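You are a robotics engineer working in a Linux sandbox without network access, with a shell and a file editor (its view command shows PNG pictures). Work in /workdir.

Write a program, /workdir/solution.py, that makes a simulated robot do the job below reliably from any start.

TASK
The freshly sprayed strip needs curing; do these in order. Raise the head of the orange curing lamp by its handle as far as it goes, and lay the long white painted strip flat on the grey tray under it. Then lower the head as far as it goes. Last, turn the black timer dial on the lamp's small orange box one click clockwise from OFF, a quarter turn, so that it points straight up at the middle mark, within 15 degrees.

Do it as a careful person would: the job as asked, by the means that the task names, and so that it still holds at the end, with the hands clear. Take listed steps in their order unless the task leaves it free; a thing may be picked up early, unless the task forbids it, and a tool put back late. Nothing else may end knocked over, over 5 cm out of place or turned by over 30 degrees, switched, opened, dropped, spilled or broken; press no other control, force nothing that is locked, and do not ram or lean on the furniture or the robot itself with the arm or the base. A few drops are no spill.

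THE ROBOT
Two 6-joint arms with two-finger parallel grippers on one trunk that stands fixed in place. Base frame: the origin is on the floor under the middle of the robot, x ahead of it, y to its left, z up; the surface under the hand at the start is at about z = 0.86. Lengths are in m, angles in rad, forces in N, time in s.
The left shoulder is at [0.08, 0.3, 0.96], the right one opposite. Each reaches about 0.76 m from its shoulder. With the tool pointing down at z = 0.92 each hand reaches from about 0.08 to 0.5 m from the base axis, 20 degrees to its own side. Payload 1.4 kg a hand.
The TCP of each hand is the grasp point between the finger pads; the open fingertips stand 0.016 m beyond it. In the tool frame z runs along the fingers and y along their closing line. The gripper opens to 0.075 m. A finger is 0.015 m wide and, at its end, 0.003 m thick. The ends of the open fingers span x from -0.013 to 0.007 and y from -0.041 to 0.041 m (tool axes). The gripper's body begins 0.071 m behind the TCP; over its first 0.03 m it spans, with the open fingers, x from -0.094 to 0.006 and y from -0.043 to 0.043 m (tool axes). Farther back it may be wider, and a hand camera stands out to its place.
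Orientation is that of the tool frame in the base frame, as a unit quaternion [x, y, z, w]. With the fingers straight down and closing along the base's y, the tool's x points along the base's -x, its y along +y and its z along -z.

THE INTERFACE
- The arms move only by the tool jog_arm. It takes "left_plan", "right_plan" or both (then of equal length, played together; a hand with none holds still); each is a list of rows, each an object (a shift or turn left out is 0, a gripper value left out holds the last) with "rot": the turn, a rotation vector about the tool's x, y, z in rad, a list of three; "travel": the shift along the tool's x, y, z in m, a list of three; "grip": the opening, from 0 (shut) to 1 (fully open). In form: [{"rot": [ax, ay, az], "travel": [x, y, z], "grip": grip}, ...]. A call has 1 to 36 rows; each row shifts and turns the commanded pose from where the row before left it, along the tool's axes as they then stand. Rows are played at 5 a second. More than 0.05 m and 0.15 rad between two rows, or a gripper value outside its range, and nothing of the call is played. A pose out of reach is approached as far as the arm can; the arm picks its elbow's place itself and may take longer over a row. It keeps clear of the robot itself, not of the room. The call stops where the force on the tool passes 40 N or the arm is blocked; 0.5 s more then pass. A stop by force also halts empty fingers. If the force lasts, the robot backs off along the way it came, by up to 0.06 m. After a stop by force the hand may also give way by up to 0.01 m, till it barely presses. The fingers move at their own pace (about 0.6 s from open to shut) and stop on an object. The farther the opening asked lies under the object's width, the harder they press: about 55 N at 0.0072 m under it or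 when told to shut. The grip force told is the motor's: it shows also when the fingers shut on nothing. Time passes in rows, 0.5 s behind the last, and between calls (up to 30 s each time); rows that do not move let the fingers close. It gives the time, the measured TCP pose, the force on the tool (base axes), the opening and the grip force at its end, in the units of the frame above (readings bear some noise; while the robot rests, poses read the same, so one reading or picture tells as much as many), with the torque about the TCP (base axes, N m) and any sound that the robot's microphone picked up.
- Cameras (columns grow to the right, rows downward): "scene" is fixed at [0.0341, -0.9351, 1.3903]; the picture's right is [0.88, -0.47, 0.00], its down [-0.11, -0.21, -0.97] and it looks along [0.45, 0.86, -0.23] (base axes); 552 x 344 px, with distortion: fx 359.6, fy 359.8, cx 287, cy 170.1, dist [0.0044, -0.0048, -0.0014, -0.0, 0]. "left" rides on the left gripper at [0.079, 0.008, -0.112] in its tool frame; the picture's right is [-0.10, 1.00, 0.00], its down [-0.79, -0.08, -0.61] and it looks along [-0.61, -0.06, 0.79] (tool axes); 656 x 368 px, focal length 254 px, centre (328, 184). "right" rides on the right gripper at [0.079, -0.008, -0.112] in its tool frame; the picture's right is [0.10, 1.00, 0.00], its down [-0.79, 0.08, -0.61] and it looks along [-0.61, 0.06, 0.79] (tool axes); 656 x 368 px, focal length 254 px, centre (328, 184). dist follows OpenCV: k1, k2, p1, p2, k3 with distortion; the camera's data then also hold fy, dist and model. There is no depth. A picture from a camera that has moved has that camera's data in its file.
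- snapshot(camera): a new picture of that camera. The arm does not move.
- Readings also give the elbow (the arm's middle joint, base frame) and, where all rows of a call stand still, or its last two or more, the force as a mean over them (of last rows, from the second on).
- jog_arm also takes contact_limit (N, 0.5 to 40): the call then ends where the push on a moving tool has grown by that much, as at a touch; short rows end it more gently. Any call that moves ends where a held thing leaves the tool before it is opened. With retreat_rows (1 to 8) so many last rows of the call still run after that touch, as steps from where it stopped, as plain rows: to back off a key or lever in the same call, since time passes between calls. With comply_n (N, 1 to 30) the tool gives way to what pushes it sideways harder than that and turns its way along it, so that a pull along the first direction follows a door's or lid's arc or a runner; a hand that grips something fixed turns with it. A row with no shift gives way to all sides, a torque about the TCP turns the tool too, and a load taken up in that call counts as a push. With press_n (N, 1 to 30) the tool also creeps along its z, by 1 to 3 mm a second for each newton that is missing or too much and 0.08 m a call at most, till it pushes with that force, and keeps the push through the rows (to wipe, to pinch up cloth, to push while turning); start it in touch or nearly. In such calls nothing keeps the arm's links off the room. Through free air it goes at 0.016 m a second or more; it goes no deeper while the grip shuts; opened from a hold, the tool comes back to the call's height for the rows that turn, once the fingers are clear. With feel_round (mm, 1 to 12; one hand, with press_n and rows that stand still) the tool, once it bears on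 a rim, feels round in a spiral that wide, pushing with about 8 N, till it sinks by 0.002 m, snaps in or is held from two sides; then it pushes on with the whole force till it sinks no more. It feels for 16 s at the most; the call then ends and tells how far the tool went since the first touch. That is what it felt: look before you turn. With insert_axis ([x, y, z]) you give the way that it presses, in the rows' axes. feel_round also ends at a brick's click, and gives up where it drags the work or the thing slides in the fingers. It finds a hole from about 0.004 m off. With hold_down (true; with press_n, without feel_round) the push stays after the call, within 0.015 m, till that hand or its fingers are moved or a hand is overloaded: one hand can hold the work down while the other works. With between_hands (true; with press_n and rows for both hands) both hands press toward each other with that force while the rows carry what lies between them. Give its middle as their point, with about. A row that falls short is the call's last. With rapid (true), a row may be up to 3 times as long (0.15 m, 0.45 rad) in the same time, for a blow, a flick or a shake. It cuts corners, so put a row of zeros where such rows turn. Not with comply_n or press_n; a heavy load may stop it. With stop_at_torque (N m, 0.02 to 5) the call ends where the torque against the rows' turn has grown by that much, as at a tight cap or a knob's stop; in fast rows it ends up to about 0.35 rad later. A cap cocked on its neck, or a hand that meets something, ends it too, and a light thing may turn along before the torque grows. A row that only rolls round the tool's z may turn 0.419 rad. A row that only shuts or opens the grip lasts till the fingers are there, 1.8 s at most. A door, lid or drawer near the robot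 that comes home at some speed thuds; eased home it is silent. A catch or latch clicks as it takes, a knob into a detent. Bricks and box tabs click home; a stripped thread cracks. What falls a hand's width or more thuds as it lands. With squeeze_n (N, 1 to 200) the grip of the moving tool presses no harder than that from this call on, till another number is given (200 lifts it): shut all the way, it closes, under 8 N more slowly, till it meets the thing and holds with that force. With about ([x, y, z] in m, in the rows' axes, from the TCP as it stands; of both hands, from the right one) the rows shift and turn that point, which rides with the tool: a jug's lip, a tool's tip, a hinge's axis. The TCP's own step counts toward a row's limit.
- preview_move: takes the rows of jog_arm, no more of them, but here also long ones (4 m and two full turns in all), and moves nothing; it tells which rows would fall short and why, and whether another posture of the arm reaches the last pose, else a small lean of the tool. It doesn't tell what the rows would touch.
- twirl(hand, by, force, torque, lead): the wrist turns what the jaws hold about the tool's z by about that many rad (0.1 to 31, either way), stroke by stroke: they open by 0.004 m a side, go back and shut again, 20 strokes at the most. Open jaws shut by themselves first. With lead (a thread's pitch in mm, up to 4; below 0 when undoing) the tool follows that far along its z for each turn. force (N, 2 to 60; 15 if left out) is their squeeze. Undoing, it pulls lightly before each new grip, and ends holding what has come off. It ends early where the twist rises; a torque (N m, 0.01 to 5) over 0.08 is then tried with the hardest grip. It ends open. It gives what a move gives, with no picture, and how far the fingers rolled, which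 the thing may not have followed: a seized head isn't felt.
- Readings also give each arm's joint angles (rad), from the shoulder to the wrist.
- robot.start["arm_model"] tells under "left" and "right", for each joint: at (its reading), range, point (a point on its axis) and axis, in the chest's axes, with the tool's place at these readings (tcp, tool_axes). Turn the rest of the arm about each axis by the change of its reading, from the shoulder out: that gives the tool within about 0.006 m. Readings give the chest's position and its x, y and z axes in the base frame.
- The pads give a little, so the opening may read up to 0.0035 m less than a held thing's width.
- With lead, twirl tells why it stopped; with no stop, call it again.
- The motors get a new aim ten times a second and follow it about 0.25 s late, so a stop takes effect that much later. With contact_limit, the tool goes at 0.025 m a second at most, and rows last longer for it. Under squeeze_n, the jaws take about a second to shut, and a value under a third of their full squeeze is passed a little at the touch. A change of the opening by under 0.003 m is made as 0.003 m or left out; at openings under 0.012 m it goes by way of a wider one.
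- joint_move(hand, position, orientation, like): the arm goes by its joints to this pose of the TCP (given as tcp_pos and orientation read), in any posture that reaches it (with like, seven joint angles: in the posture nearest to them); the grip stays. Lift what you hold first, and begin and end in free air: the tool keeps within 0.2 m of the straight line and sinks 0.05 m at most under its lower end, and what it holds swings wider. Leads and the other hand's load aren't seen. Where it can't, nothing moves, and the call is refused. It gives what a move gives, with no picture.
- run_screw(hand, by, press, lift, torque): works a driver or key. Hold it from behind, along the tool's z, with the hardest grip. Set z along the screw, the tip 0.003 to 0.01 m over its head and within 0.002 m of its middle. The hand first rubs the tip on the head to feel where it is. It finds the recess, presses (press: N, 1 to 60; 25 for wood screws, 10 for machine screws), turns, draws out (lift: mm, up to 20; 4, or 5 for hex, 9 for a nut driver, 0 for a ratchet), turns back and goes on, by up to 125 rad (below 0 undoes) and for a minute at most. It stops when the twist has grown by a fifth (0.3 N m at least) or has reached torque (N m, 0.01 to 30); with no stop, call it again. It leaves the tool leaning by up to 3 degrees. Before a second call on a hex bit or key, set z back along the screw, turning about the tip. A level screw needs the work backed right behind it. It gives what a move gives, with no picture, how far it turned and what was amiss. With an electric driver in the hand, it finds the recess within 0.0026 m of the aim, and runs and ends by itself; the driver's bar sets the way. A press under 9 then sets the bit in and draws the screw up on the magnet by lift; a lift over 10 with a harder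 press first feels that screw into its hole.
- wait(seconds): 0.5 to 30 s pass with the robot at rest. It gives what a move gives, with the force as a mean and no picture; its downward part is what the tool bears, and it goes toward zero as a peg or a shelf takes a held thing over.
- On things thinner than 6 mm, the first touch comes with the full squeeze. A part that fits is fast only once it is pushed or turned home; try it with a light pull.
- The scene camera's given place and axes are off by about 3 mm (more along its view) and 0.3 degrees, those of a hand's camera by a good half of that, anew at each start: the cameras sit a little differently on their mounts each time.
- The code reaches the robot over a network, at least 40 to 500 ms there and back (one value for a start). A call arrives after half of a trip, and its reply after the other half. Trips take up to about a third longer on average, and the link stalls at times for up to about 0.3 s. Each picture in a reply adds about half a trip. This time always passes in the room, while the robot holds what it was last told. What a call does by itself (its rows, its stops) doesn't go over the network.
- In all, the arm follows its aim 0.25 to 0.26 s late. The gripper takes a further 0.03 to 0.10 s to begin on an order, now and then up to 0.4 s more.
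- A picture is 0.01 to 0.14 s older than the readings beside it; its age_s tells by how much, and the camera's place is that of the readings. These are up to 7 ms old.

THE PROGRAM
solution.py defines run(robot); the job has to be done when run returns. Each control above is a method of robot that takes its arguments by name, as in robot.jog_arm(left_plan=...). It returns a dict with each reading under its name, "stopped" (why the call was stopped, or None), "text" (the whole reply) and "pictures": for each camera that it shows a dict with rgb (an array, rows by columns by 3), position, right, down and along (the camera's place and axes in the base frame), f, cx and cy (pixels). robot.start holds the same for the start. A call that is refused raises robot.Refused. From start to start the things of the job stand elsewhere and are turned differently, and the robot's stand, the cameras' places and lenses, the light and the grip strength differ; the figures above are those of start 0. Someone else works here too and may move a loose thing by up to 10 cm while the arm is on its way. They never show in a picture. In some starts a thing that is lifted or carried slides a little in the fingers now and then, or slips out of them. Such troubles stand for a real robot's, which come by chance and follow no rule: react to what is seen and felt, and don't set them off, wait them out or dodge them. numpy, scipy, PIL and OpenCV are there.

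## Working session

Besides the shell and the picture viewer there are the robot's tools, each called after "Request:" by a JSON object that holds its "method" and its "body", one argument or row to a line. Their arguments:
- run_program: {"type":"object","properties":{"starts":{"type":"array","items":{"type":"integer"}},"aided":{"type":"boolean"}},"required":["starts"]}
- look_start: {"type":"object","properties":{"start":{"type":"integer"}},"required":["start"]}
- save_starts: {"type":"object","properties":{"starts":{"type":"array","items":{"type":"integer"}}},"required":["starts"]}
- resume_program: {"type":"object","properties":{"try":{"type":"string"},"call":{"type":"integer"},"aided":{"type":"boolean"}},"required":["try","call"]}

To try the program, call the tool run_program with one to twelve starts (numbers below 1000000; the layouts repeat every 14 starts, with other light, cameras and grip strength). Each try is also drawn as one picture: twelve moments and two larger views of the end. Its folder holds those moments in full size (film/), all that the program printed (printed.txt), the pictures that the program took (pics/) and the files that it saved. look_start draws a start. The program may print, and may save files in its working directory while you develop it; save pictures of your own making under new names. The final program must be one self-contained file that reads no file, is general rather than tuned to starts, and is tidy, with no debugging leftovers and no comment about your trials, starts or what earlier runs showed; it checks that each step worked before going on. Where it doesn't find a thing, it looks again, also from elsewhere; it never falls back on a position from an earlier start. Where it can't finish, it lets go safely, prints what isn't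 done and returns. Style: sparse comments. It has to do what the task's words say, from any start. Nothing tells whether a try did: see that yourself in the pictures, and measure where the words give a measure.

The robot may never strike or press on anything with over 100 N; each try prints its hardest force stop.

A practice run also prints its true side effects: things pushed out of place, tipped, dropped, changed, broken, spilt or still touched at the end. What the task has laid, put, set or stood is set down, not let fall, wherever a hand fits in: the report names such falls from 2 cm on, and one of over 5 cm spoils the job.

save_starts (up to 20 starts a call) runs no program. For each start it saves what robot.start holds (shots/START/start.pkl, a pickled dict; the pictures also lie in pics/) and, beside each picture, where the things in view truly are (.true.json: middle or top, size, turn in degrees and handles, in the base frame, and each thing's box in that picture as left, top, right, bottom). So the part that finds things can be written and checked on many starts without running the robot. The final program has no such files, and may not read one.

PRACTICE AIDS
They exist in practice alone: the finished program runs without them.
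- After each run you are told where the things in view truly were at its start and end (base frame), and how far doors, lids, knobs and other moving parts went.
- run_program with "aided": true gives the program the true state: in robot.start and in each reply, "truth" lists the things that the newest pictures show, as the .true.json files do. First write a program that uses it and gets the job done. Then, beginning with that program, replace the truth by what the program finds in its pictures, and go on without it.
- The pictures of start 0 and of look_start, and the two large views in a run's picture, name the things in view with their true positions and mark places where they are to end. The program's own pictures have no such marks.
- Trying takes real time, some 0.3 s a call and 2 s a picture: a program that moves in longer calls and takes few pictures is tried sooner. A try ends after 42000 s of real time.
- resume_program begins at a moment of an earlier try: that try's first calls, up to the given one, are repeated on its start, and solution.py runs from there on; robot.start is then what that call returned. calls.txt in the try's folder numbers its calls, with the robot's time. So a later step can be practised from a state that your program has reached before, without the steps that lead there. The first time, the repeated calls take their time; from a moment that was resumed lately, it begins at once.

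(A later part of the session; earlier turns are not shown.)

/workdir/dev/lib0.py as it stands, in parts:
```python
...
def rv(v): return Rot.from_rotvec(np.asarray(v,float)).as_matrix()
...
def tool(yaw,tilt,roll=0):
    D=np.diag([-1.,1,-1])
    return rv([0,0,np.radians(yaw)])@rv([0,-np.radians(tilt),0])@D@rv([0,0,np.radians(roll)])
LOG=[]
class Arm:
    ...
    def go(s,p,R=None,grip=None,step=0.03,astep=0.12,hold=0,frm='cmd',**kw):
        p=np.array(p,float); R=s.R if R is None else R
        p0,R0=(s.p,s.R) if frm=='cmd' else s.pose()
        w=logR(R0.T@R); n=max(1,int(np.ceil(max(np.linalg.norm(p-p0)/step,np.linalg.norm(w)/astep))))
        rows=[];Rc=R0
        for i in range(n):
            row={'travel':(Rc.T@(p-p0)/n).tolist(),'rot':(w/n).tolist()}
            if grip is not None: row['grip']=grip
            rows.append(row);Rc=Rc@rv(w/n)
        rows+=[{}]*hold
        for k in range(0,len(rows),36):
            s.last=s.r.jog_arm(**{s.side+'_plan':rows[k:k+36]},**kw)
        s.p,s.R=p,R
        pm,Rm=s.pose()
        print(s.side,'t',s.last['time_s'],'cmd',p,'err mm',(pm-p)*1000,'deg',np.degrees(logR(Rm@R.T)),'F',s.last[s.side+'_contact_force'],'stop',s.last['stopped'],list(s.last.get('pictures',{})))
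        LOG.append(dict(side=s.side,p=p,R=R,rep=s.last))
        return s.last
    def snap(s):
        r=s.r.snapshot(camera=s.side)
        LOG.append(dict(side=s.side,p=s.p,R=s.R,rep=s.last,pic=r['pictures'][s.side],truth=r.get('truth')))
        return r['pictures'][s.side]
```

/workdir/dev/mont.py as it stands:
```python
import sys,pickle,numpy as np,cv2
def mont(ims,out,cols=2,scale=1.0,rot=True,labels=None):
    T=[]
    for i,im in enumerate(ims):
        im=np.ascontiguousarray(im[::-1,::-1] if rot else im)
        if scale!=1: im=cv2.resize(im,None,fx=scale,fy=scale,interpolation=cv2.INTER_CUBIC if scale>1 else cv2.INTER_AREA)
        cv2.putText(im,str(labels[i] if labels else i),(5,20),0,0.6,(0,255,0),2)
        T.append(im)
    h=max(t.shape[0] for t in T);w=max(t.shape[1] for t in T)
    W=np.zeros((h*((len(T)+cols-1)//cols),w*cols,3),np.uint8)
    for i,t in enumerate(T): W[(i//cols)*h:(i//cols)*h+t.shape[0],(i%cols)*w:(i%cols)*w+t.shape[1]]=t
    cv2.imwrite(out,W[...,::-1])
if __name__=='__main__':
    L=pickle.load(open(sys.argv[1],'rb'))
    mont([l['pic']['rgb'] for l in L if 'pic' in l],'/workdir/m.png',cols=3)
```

View /workdir/m1.png

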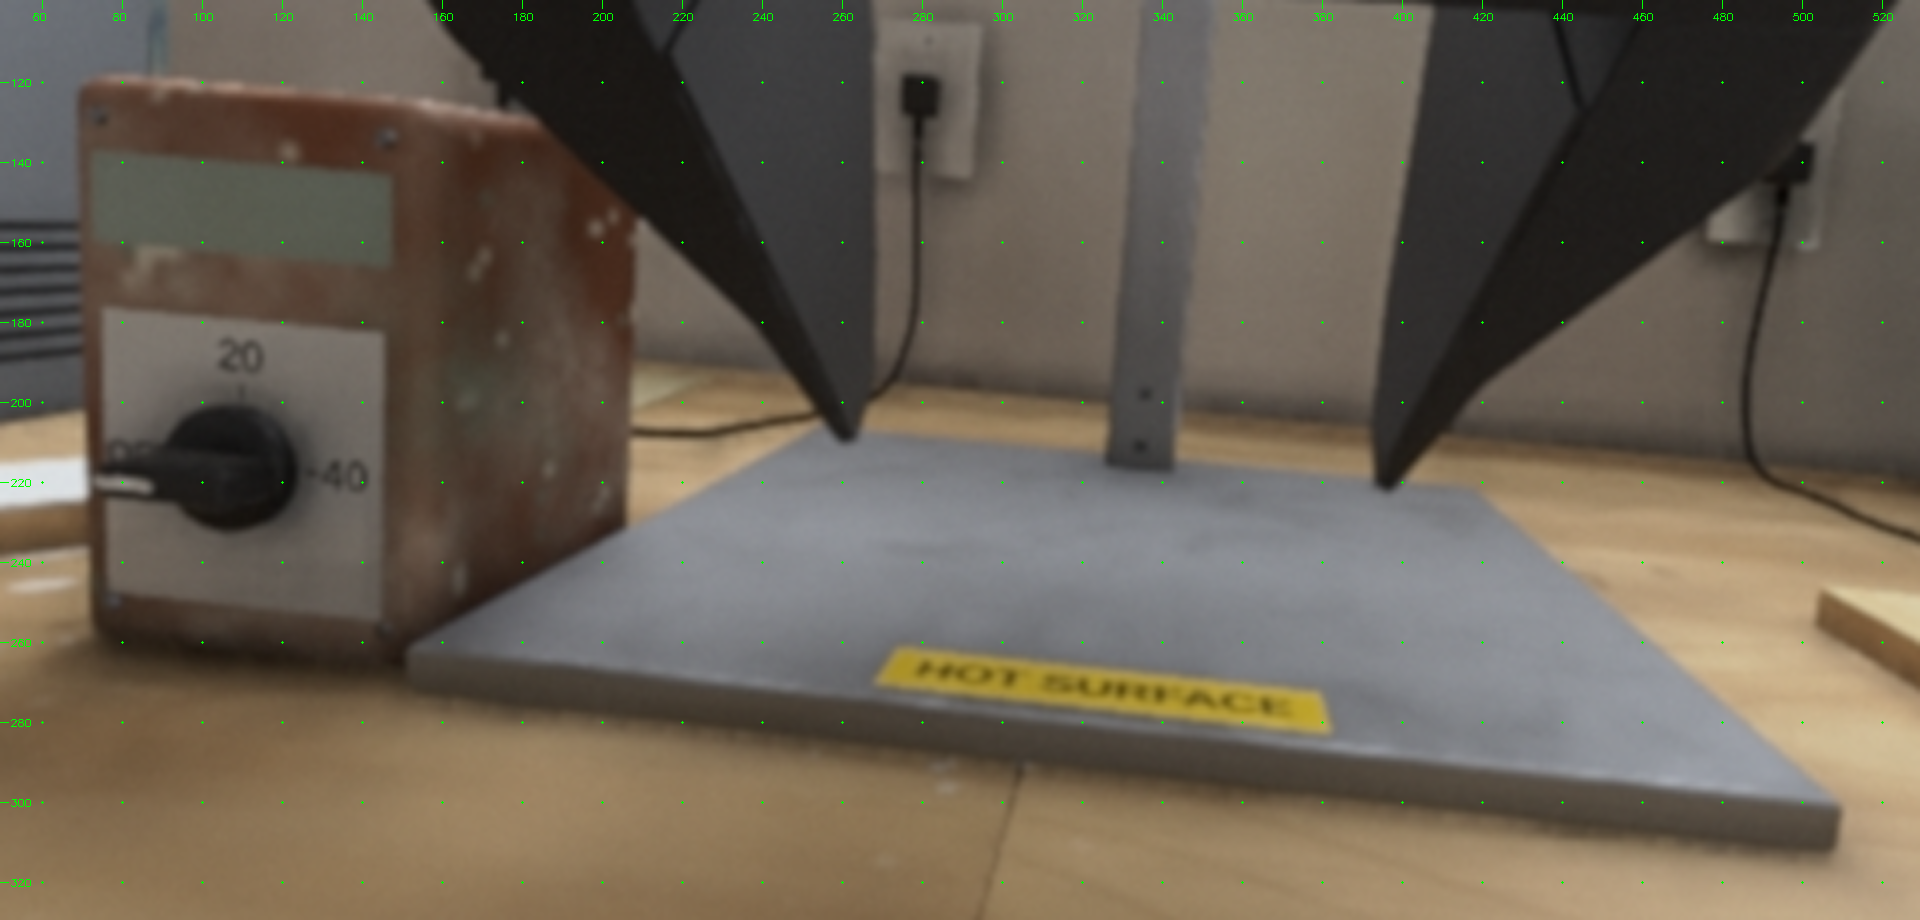

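View /workdir/m2.png

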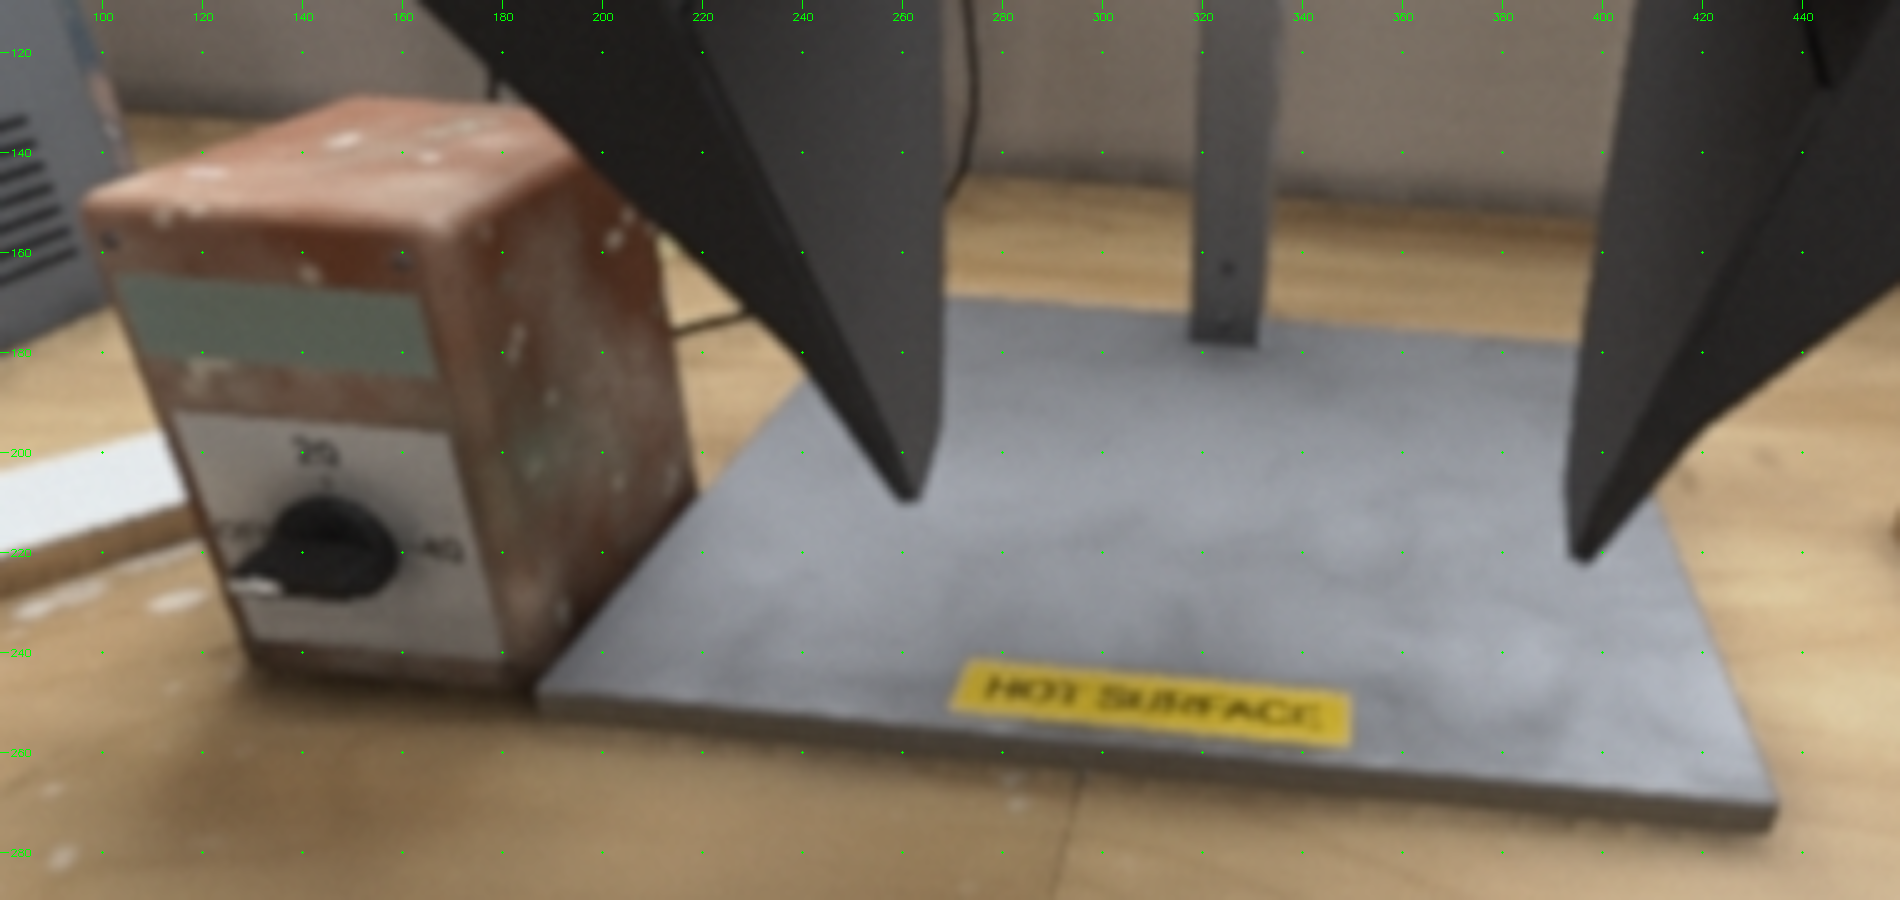

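View /workdir/m3.png

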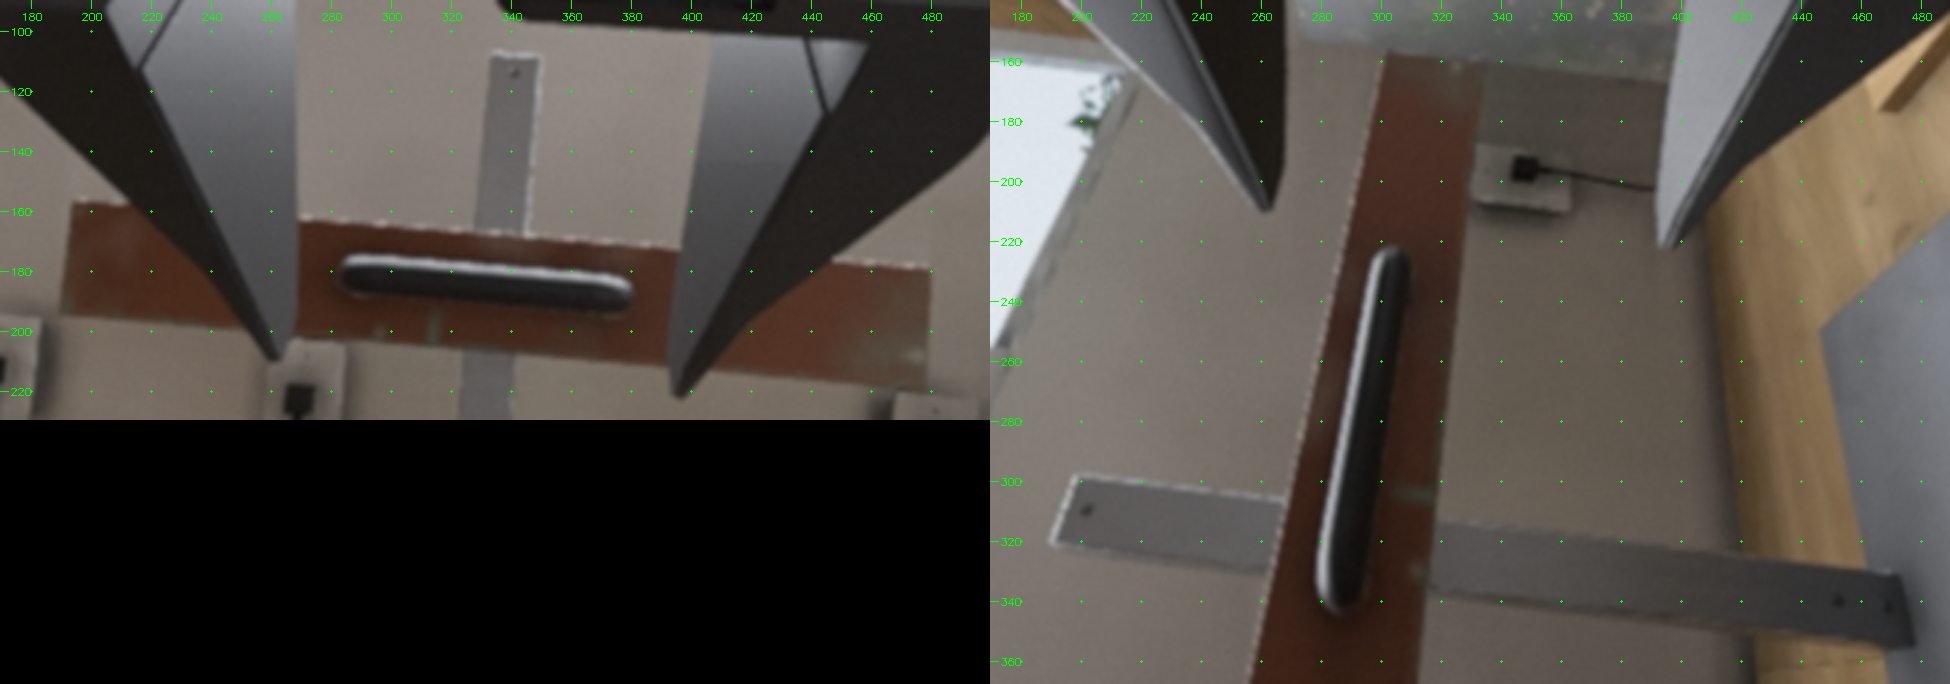

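View /workdir/m.png

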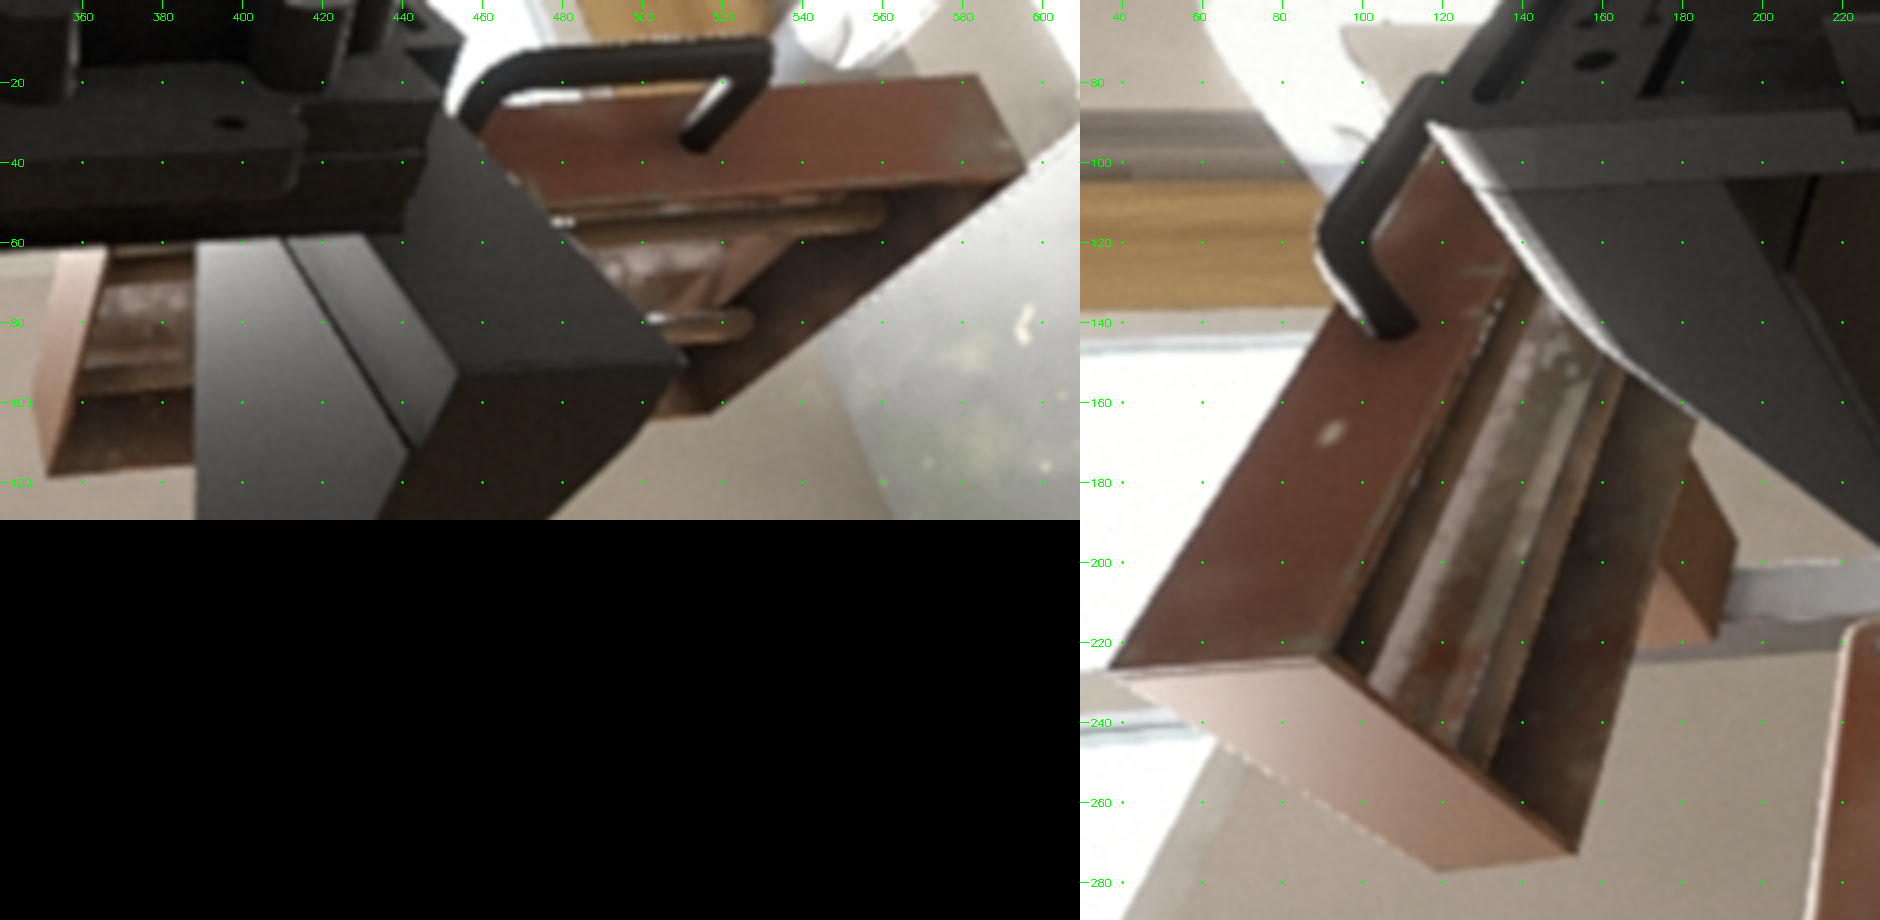

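```bash
cd /workdir/dev; cat > ba0.py <<'EOF'
import pickle,numpy as np
from scipy.optimize import least_squares
from lib0 import rv,logR
L=[l for l in pickle.load(open('../runs/003_start0/log.pkl','rb')) if 'pic' in l]
par=dict(pf=-0.13,pb=0.21,pw=0.2,lf=-0.12,lb=-0.09,lw=0.065,nw=0.042,nt=0.102,nb=0.018,dw=0.043,dt=0.15,db=0.125,cx=0.17,cw=0.02,hf=-0.07,hb=0.09,hw=0.2,ht=0.37,hl=0.32)
def pts(p):
    Y=0.257;F=-0.12
    return dict(pFL=(p['pf'],p['pw'],.015),pFR=(p['pf'],-p['pw'],.015),pFRb=(p['pf'],-p['pw'],0),pBL=(p['pb'],p['pw'],.015),pBR=(p['pb'],-p['pw'],.015),
     lFL=(p['lf'],p['lw'],.015),lFR=(p['lf'],-p['lw'],.015),lBL=(p['lb'],p['lw'],.015),lBR=(p['lb'],-p['lw'],.015),
     nTL=(F,Y+p['nw'],p['nt']),nTR=(F,Y-p['nw'],p['nt']),nBL=(F,Y+p['nw'],p['nb']),nBR=(F,Y-p['nw'],p['nb']),
     dTL=(F,Y+p['dw'],p['dt']),dTR=(F,Y-p['dw'],p['dt']),dBL=(F,Y+p['dw'],p['db']),dBR=(F,Y-p['dw'],p['db']),
     cL=(p['cx'],p['cw'],.015),cR=(p['cx'],-p['cw'],.015),cTL=(p['cx'],p['cw'],.535),cTR=(p['cx'],-p['cw'],.535),
     hTL=(p['hf'],p['hw'],p['ht']),hTR=(p['hf'],-p['hw'],p['ht']),hBL=(p['hf'],p['hw'],p['hl']),hBR=(p['hf'],-p['hw'],p['hl']),
     kTL=(p['hb'],p['hw'],p['ht']),kBL=(p['hb'],p['hw'],p['hl']),kBR=(p['hb'],-p['hw'],p['hl']))
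obs=[]
def add(v,x0,y0,s,xo,**k):
    for n,(X,Y) in k.items(): obs.append((v,n,x0+(X-xo)/s-.5,y0+Y/s-.5))
add(6,50,100,4,0,pFL=(408,650),pFR=(1840,803),pFRb=(1835,850),pBL=(815,428),pBR=(1478,489),lFL=(873,683),lFR=(1333,733),lBR=(1322,692),lBL=(897,648),nTL=(102,308),nTR=(386,332),nBR=(382,620),nBL=(108,592),dTL=(92,150),dTR=(392,175),dBR=(391,268),dBL=(95,240),cL=(1106,465),cR=(1174,470))
add(0,80,110,5,0,pFL=(537,687),pFR=(1777,803),lFL=(948,709),lFR=(1351,747),lBR=(1350,693),lBL=(970,659),nTL=(174,411),nTR=(449,432),nBR=(503,662),nBL=(253,640),dTL=(115,273),dTR=(420,296),dBR=(437,380),dBL=(143,354),cL=(1189,342),cR=(1258,347))
add(9,260,90,4,0,nTL=(129,367),nTR=(492,326),nBR=(526,680),nBL=(168,729),dTL=(97,173),dTR=(482,134),dBR=(493,243),dBL=(110,285))
add(10,270,140,4,640,nTL=(735,304),nTR=(1080,262),nBR=(1152,631),nBL=(773,690),dTL=(711,131),dTR=(1056,93),dBR=(1073,187),dBL=(720,229))
add(11,195,190,3,1280,nTR=(1561,81),nBR=(1811,62),nBL=(1882,319),nTL=(1577,358),dTR=(1420,84),dBR=(1503,80),dBL=(1503,376),dTL=(1399,390))
add(11,30,60,4,1080,hTL=(1108,668),hBL=(1320,655),kBL=(1579,855),kTL=(1437,872))
add(10,340,0,4,0,hTR=(977,75),hBR=(1027,170),kBR=(712,413),kBL=(49,476))
add(5,170,90,3,0,hTL=(75,201),hBL=(60,313),hTR=(932,268),hBR=(928,388),cTL=(492,51),cTR=(542,55))
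add(4,170,140,3,990,hTR=(1387,50),hBR=(1485,60),cTR=(1074,474),cTL=(1049,543),cR=(1899,575),cL=(1916,648))
V=sorted({o[0] for o in obs});keys=list(par);O=np.array([.64,-.22,.86])
def cam(v,d):
    p=L[v]['pic'];R=np.array([-p['right'],-p['down'],p['along']]).T;t=np.array(L[v]['rep'][L[v]['side']+'_tcp_pos'])
    E=rv(d[3:]);return E@R,t+d[:3]+E@(p['position']-t),p['f']
def res(x):
    P=pts(dict(zip(keys,x)));D=x[len(keys):].reshape(-1,6);r=[]
    C={v:cam(v,D[i]) for i,v in enumerate(V)}
    for v,n,u,w in obs:
        R,c,f=C[v];q=R.T@(O+P[n]-c);r+=[(q[0]/q[2]*f+327.5-u)/.5,(q[1]/q[2]*f+183.5-w)/.5]
    return np.r_[r,(D/([.01]*3+[.08]*3)).ravel()]
s=least_squares(res,np.r_[list(par.values()),np.zeros(6*len(V))],loss='soft_l1')
print({k:round(float(v),4) for k,v in zip(keys,s.x)});r=s.fun[:2*len(obs)]*.5;print('rms',r.std(),np.abs(r).max())
for v,d in zip(V,s.x[len(keys):].reshape(-1,6)): print(v,L[v]['side'],(d[:3]*1000).round(1),np.degrees(d[3:]).round(2),'tool',np.degrees(L[v]['R'].T@d[3:]).round(2))
EOF
python3 ba0.py
```

```text
{'pf': -0.1292, 'pb': 0.1996, 'pw': 0.1986, 'lf': -0.1213, 'lb': -0.0959, 'lw': 0.0657, 'nw': 0.0431, 'nt': 0.1035, 'nb': 0.0174, 'dw': 0.045, 'dt': 0.1485, 'db': 0.1226, 'cx': 0.1718, 'cw': 0.0191, 'hf': -0.0773, 'hb': 0.0803, 'hw': 0.1787, 'ht': 0.3653, 'hl': 0.3168}
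rms 0.2755940072078073 1.0835626561818117
0 right [-2.9 -1.6 -7.1] [-0.46  3.61 -1.26] tool [1.03 3.61 0.86]
4 right [ 18.9  -1.5 -16.1] [0.45 4.27 0.19] tool [4.27 0.19 0.45]
5 right [  5.5  -3.1 -13.2] [-0.43  4.08 -0.55] tool [ 0.7   4.08 -0.1 ]
6 right [  0.9  -2.  -13.4] [-0.46  3.71 -0.55] tool [0.72 3.71 0.  ]
9 left [ 2.2  1.  -4.4] [ 1.84  0.67 -0.56] tool [-0.75  0.67  1.77]
10 left [ 5.1  3.4 -3.8] [ 2.58  0.92 -0.76] tool [-0.17  0.92  2.68]
11 left [ 7.7 -0.1 -2.3] [ 3.04  0.38 -0.61] tool [ 0.38 -0.34  3.08]
```

```bash
cd /workdir/dev; sed -i "s/^        print(s.side,'t'/        if VERB: print(s.side,'t'/; s/^LOG=\[\]/LOG=[];VERB=False/" lib0.py
cat lib0.py > ../solution.py; cat >> ../solution.py <<'EOF'
def run(robot):
    L=Arm(robot,'left');R=Arm(robot,'right')
    LOG.append(dict(side=None,rep=robot.start))
    T={t['name']:t for t in robot.start['truth']} if isinstance(robot.start['truth'],list) else {t['name']:t for t in robot.start['truth']['things']}
    c=T['curing lamp']['centre'];O=np.array([c[0]-0.04,c[1]-0.056,0.86])
    def v(a,p,Rm,**k): a.go(p,Rm,hold=1,step=0.04,astep=0.14,**k);a.snap()
    try:
        R.go(R.p+[0,0,0.06]);R.go(R.p+[-0.05,0,0.06])
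        L.go(L.p+[0,0,0.06]);L.go([0.33,0.3,1.02])
        v(R,[0.33,-0.22,1.1],tool(0,25))
        v(R,[0.33,-0.22,1.1],tool(0,25),grip=0.5)
        v(R,[0.33,-0.22,1.1],tool(0,25),grip=0.0)
        v(R,[0.33,-0.18,1.05],tool(20,40),grip=1.0)
        v(R,O+[-0.26,0,0.33],tool(0,60))
        v(R,O+[-0.22,0,0.34],tool(0,90,90))
        v(R,O+[-0.17,0,0.34],tool(0,90,90))
        v(R,O+[-0.24,0,0.33],tool(0,70,0))
        v(R,O+[-0.22,0,0.34],tool(0,90,-90))
        v(R,O+[-0.17,0,0.34],tool(0,90,-90))
        R.go(O+[-0.24,0,0.33],tool(0,70,0))
        v(R,O+[-0.25,0,0.15],tool(0,40))
        v(R,O+[-0.15,0,0.07],tool(0,35))
        v(R,O+[-0.06,0,0.05],tool(0,35))
        v(R,O+[-0.10,0,0.06],tool(60,30))
        v(R,O+[-0.20,0.12,0.08],tool(90,25))
        v(R,O+[-0.22,0.10,0.12],tool(60,20))
        R.go([0.33,-0.3,1.1],tool(0,30))
        v(L,[0.33,0.24,1.1],tool(0,25))
        v(L,[0.33,0.24,1.1],tool(0,25),grip=0.5)
        v(L,[0.33,0.24,1.1],tool(0,25),grip=0.0)
        v(L,[0.34,0.18,1.08],tool(-30,35),grip=1.0)
        v(L,O+[-0.22,0.42,0.12],tool(-60,20))
        v(L,O+[-0.22,0.36,0.09],tool(-90,25))
        v(L,O+[-0.22,0.33,0.12],tool(-45,30))
        v(L,O+[-0.21,0.257,0.10],tool(0,45))
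        v(L,O+[-0.19,0.257,0.075],tool(0,55),grip=0.4)
        v(L,O+[-0.19,0.257,0.085],rv([-0.8,0,0])@tool(0,55))
        v(L,O+[-0.19,0.257,0.085],rv([-1.57,0,0])@tool(0,55))
        L.go([0.33,0.25,1.1],tool(0,25))
    finally:
        pickle.dump(LOG,open('log.pkl','wb'))
EOF
python3 -c "
import pickle
L=pickle.load(open('../runs/003_start0/log.pkl','rb'));print(str(L[0]['rep']['truth'])[:600])"
```

```text
[{'name': 'curing lamp head', 'centre': [0.679, -0.22, 1.206], 'handles': [[0.525, -0.22, 1.2]], 'moves': 'slides', 'axis': [0.0, 0.0, -1.0], 'now': 0.055, 'shut_open': [0.0, 0.1]}, {'name': 'sprayed toe strip', 'centre': [0.551, 0.237, 0.869], 'size': [0.28, 0.066, 0.019], 'yaw': 140.0, 'tilt': 0, 'foot_top_z': [0.86, 0.879]}, {'name': 'curing tray', 'top': [0.64, -0.22, 0.875], 'size': [0.34, 0.16], 'yaw': -90.0}, {'name': 'curing timer', 'centre': [0.509, 0.037, 0.92], 'handles': [[0.503, 0.037, 0.92]], 'moves': 'turns', 'axis': [1.0, 0.0, 0.0], 'pivot': [0.52, 0.037, 0.92], 'now': -0.0, 's
```

Request:
{"method": "run_program", "body": {
  "starts": [11,9,6,2],
  "aided": true
}}

```text
start 11: the program ran to its end; ended at 67 s after 61 calls; force stops 0; side effects: none; picture: runs/004_start11/film.png
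truly, at the start (base frame, m): curing lamp head middle [0.729, -0.22, 1.206], slid to 0.055 (shut 0.0, open 0.1); sprayed toe strip middle [0.687, 0.215, 0.869], turned -167.0 degrees; curing tray top [0.69, -0.22, 0.875], turned -90.0 degrees; curing timer middle [0.559, 0.037, 0.92], turned to -0.0 degrees (shut 0.0, open 180.0); mixer stop button middle [0.531, 0.43, 0.967], slid to -0.0 (shut 0.0, open 0.004); mixer start button middle [0.531, 0.5, 0.967], slid to -0.0 (shut 0.0, open 0.004); bare filler strip middle [0.61, -0.56, 0.869], turned -180.0 degrees; mix time dial middle [0.542, 0.62, 0.988], turned to 60.0 degrees (shut 0.0, open 120.0); brush drawer middle [0.623, 0.1, 0.674], slid to 0.0 (shut 0.0, open 0.32); standoff drawer middle [0.623, -0.5, 0.674], slid to 0.0 (shut 0.0, open 0.32); curing lamp middle [0.73, -0.164, 1.127], turned -90.0 degrees; paint mixer middle [0.69, 0.52, 0.995], turned -90.0 degrees; spray button middle [0.485, -0.713, 0.93], slid to -0.0 (shut 0.0, open 0.004); booth fan switch middle [0.479, -0.713, 1.025], turned to 0.0 degrees (shut 0.0, open 90.0)
truly, at the end (base frame, m): curing lamp head middle [0.729, -0.22, 1.206], slid to 0.055 (shut 0.0, open 0.1); sprayed toe strip middle [0.687, 0.215, 0.869], turned -167.0 degrees; curing tray top [0.69, -0.22, 0.875], turned -90.0 degrees; curing timer middle [0.559, 0.037, 0.92], turned to 0.0 degrees (shut 0.0, open 180.0); mixer stop button middle [0.531, 0.43, 0.967], slid to -0.0 (shut 0.0, open 0.004); mixer start button middle [0.531, 0.5, 0.967], slid to -0.0 (shut 0.0, open 0.004); mix time dial middle [0.542, 0.62, 0.988], turned to 60.0 degrees (shut 0.0, open 120.0); bare filler strip middle [0.61, -0.56, 0.869], turned -180.0 degrees; booth fan switch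 middle [0.479, -0.713, 1.025], turned to 0.0 degrees (shut 0.0, open 90.0)
truly, parts that move: curing lamp head slides from 0 (shut) to 100 (open) mm: 55 at the start, 55 to 55 on the way, 55 at the end; curing timer turns from 0 (shut) to 180 (open) degrees: -0 at the start, -0 to -0 on the way, 0 at the end; mixer stop button slides from 0 (shut) to 4 (open) mm: -0 at the start, -0 to -0 on the way, -0 at the end; mixer start button slides from 0 (shut) to 4 (open) mm: -0 at the start, -0 to -0 on the way, -0 at the end; mix time dial turns from 0 (shut) to 120 (open) degrees: 60 at the start, 60 to 60 on the way, 60 at the end; brush drawer slides from 0 (shut) to 320 (open) mm: 0 at the start, 0 to 0 on the way, 0 at the end; standoff drawer slides from 0 (shut) to 320 (open) mm: 0 at the start, 0 to 0 on the way, 0 at the end; spray button slides from 0 (shut) to 4 (open) mm: -0 at the start, -0 to -0 on the way, -0 at the end

start 9: the program ran to its end; ended at 69 s after 61 calls; force stops 0; side effects: none; picture: runs/004_start9/film.png
truly, at the start (base frame, m): curing lamp head middle [0.629, -0.17, 1.206], slid to 0.055 (shut 0.0, open 0.1); sprayed toe strip middle [0.5, 0.274, 0.869], turned 35.0 degrees; curing tray top [0.59, -0.17, 0.875], turned -90.0 degrees; curing timer middle [0.459, 0.087, 0.92], turned to -0.0 degrees (shut 0.0, open 180.0); bare filler strip middle [0.51, -0.51, 0.869], turned -180.0 degrees; standoff drawer middle [0.523, -0.45, 0.674], slid to 0.0 (shut 0.0, open 0.32); brush drawer middle [0.523, 0.15, 0.674], slid to 0.0 (shut 0.0, open 0.32); curing lamp middle [0.63, -0.114, 1.127], turned -90.0 degrees; paint mixer middle [0.59, 0.57, 0.995], turned -90.0 degrees; paint mixer lid middle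 [0.628, 0.57, 1.14], turned to -0.0 degrees (shut 0.0, open 100.0)
truly, at the end (base frame, m): curing lamp head middle [0.629, -0.17, 1.207], slid to 0.0543 (shut 0.0, open 0.1); sprayed toe strip middle [0.5, 0.274, 0.869], turned 35.0 degrees; curing tray top [0.59, -0.17, 0.875], turned -90.0 degrees; curing timer middle [0.459, 0.087, 0.92], turned to 0.0 degrees (shut 0.0, open 180.0); bare filler strip middle [0.51, -0.51, 0.869], turned -180.0 degrees; curing lamp middle [0.63, -0.114, 1.127], turned -90.0 degrees; paint mixer lid middle [0.628, 0.57, 1.14], turned to -0.0 degrees (shut 0.0, open 100.0)
truly, parts that move: curing lamp head slides from 0 (shut) to 100 (open) mm: 55 at the start, 54.3 to 55 on the way, 54.3 at the end; curing timer turns from 0 (shut) to 180 (open) degrees: -0 at the start, -0 to -0 on the way, 0 at the end; standoff drawer slides from 0 (shut) to 320 (open) mm: 0 at the start, 0 to 0 on the way, 0 at the end; brush drawer slides from 0 (shut) to 320 (open) mm: 0 at the start, 0 to 0 on the way, 0 at the end; paint mixer lid turns from 0 (shut) to 100 (open) degrees: -0 at the start, -0 to -0 on the way, -0 at the end; mixer stop button slides from 0 (shut) to 4 (open) mm: -0 at the start, -0 to -0 on the way, -0 at the end; mixer start button slides from 0 (shut) to 4 (open) mm: -0 at the start, -0 to -0 on the way, -0 at the end; booth fan switch turns from 0 (shut) to 90 (open) degrees: 0 at the start, 0 to 0 on the way, 0 at the end

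start 6: the program ran to its end; ended at 87 s after 61 calls; force stops 0; side effects: none; picture: runs/004_start6/film.png
truly, at the start (base frame, m): curing lamp head middle [0.679, -0.17, 1.206], slid to 0.055 (shut 0.0, open 0.1); sprayed toe strip middle [0.618, 0.284, 0.869], turned -163.0 degrees; curing tray top [0.64, -0.17, 0.875], turned -90.0 degrees; curing timer middle [0.509, 0.087, 0.92], turned to -0.0 degrees (shut 0.0, open 180.0); bare filler strip middle [0.56, -0.51, 0.869], turned -180.0 degrees; standoff drawer middle [0.573, -0.45, 0.674], slid to 0.0 (shut 0.0, open 0.32); brush drawer middle [0.573, 0.15, 0.674], slid to 0.0 (shut 0.0, open 0.32); curing lamp middle [0.68, -0.114, 1.127], turned -90.0 degrees; paint mixer middle [0.64, 0.57, 0.995], turned -90.0 degrees
truly, at the end (base frame, m): curing lamp head middle [0.679, -0.17, 1.206], slid to 0.055 (shut 0.0, open 0.1); sprayed toe strip middle [0.618, 0.284, 0.869], turned -163.0 degrees; curing tray top [0.64, -0.17, 0.875], turned -90.0 degrees; curing timer middle [0.509, 0.087, 0.92], turned to -0.0 degrees (shut 0.0, open 180.0); bare filler strip middle [0.56, -0.51, 0.869], turned -180.0 degrees; spray button middle [0.435, -0.663, 0.93], slid to -0.0 (shut 0.0, open 0.004); curing lamp middle [0.68, -0.114, 1.127], turned -90.0 degrees
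truly, parts that move: curing lamp head slides from 0 (shut) to 100 (open) mm: 55 at the start, 55 to 55 on the way, 55 at the end; curing timer turns from 0 (shut) to 180 (open) degrees: -0 at the start, -0 to -0 on the way, -0 at the end; standoff drawer slides from 0 (shut) to 320 (open) mm: 0 at the start, 0 to 0 on the way, 0 at the end; brush drawer slides from 0 (shut) to 320 (open) mm: 0 at the start, 0 to 0 on the way, 0 at the end; paint mixer lid turns from 0 (shut) to 100 (open) degrees: -0 at the start, -0 to -0 on the way, -0 at the end; mixer stop button slides from 0 (shut) to 4 (open) mm: -0 at the start, -0 to -0 on the way, -0 at the end; mixer start button slides from 0 (shut) to 4 (open) mm: -0 at the start, -0 to -0 on the way, -0 at the end; mix time dial turns from 0 (shut) to 120 (open) degrees: 60 at the start, 60 to 60 on the way, 60 at the end

start 2: the program ran to its end; ended at 72 s after 61 calls; force stops 0; side effects: none; picture: runs/004_start2/film.png
truly, at the start (base frame, m): curing lamp head middle [0.729, -0.17, 1.206], slid to 0.055 (shut 0.0, open 0.1); sprayed toe strip middle [0.6, 0.257, 0.869], turned -10.0 degrees; curing tray top [0.69, -0.17, 0.875], turned -90.0 degrees; curing timer middle [0.559, 0.087, 0.92], turned to -0.0 degrees (shut 0.0, open 180.0); bare filler strip middle [0.61, -0.51, 0.869], turned -180.0 degrees; brush drawer middle [0.623, 0.15, 0.674], slid to 0.0 (shut 0.0, open 0.32); standoff drawer middle [0.623, -0.45, 0.674], slid to 0.0 (shut 0.0, open 0.32); spray button middle [0.485, -0.663, 0.93], slid to -0.0 (shut 0.0, open 0.004); booth fan switch middle [0.479, -0.663, 1.025], turned to 0.0 degrees (shut 0.0, open 90.0); curing lamp middle [0.73, -0.114, 1.127],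 turned -90.0 degrees; paint mixer middle [0.69, 0.57, 0.995], turned -90.0 degrees
truly, at the end (base frame, m): curing lamp head middle [0.729, -0.17, 1.206], slid to 0.055 (shut 0.0, open 0.1); sprayed toe strip middle [0.6, 0.257, 0.869], turned -10.0 degrees; curing tray top [0.69, -0.17, 0.875], turned -90.0 degrees; curing timer middle [0.559, 0.087, 0.92], turned to -0.0 degrees (shut 0.0, open 180.0); booth fan switch middle [0.479, -0.663, 1.025], turned to 0.0 degrees (shut 0.0, open 90.0); bare filler strip middle [0.61, -0.51, 0.869], turned -180.0 degrees; spray button middle [0.485, -0.663, 0.93], slid to -0.0 (shut 0.0, open 0.004)
truly, parts that move: curing lamp head slides from 0 (shut) to 100 (open) mm: 55 at the start, 55 to 55 on the way, 55 at the end; curing timer turns from 0 (shut) to 180 (open) degrees: -0 at the start, -0 to -0 on the way, -0 at the end; brush drawer slides from 0 (shut) to 320 (open) mm: 0 at the start, 0 to 0 on the way, 0 at the end; standoff drawer slides from 0 (shut) to 320 (open) mm: 0 at the start, 0 to 0 on the way, 0 at the end; spray button slides from 0 (shut) to 4 (open) mm: -0 at the start, -0 to -0 on the way, -0 at the end; booth fan switch turns from 0 (shut) to 90 (open) degrees: 0 at the start, 0 to 0 on the way, 0 at the end; mixer stop button slides from 0 (shut) to 4 (open) mm: -0 at the start, -0 to -0 on the way, -0 at the end; mixer start button slides from 0 (shut) to 4 (open) mm: -0 at the start, -0 to -0 on the way, -0 at the end
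```

```bash
cd /workdir/dev; python3 -c "
import pickle
from mont import mont
L=[l for l in pickle.load(open('../runs/004_start11/log.pkl','rb')) if 'pic' in l]
mont([l['pic']['rgb'] for l in L],'/workdir/m.png',cols=4,scale=0.75)
"
```

```text
(no output)
```

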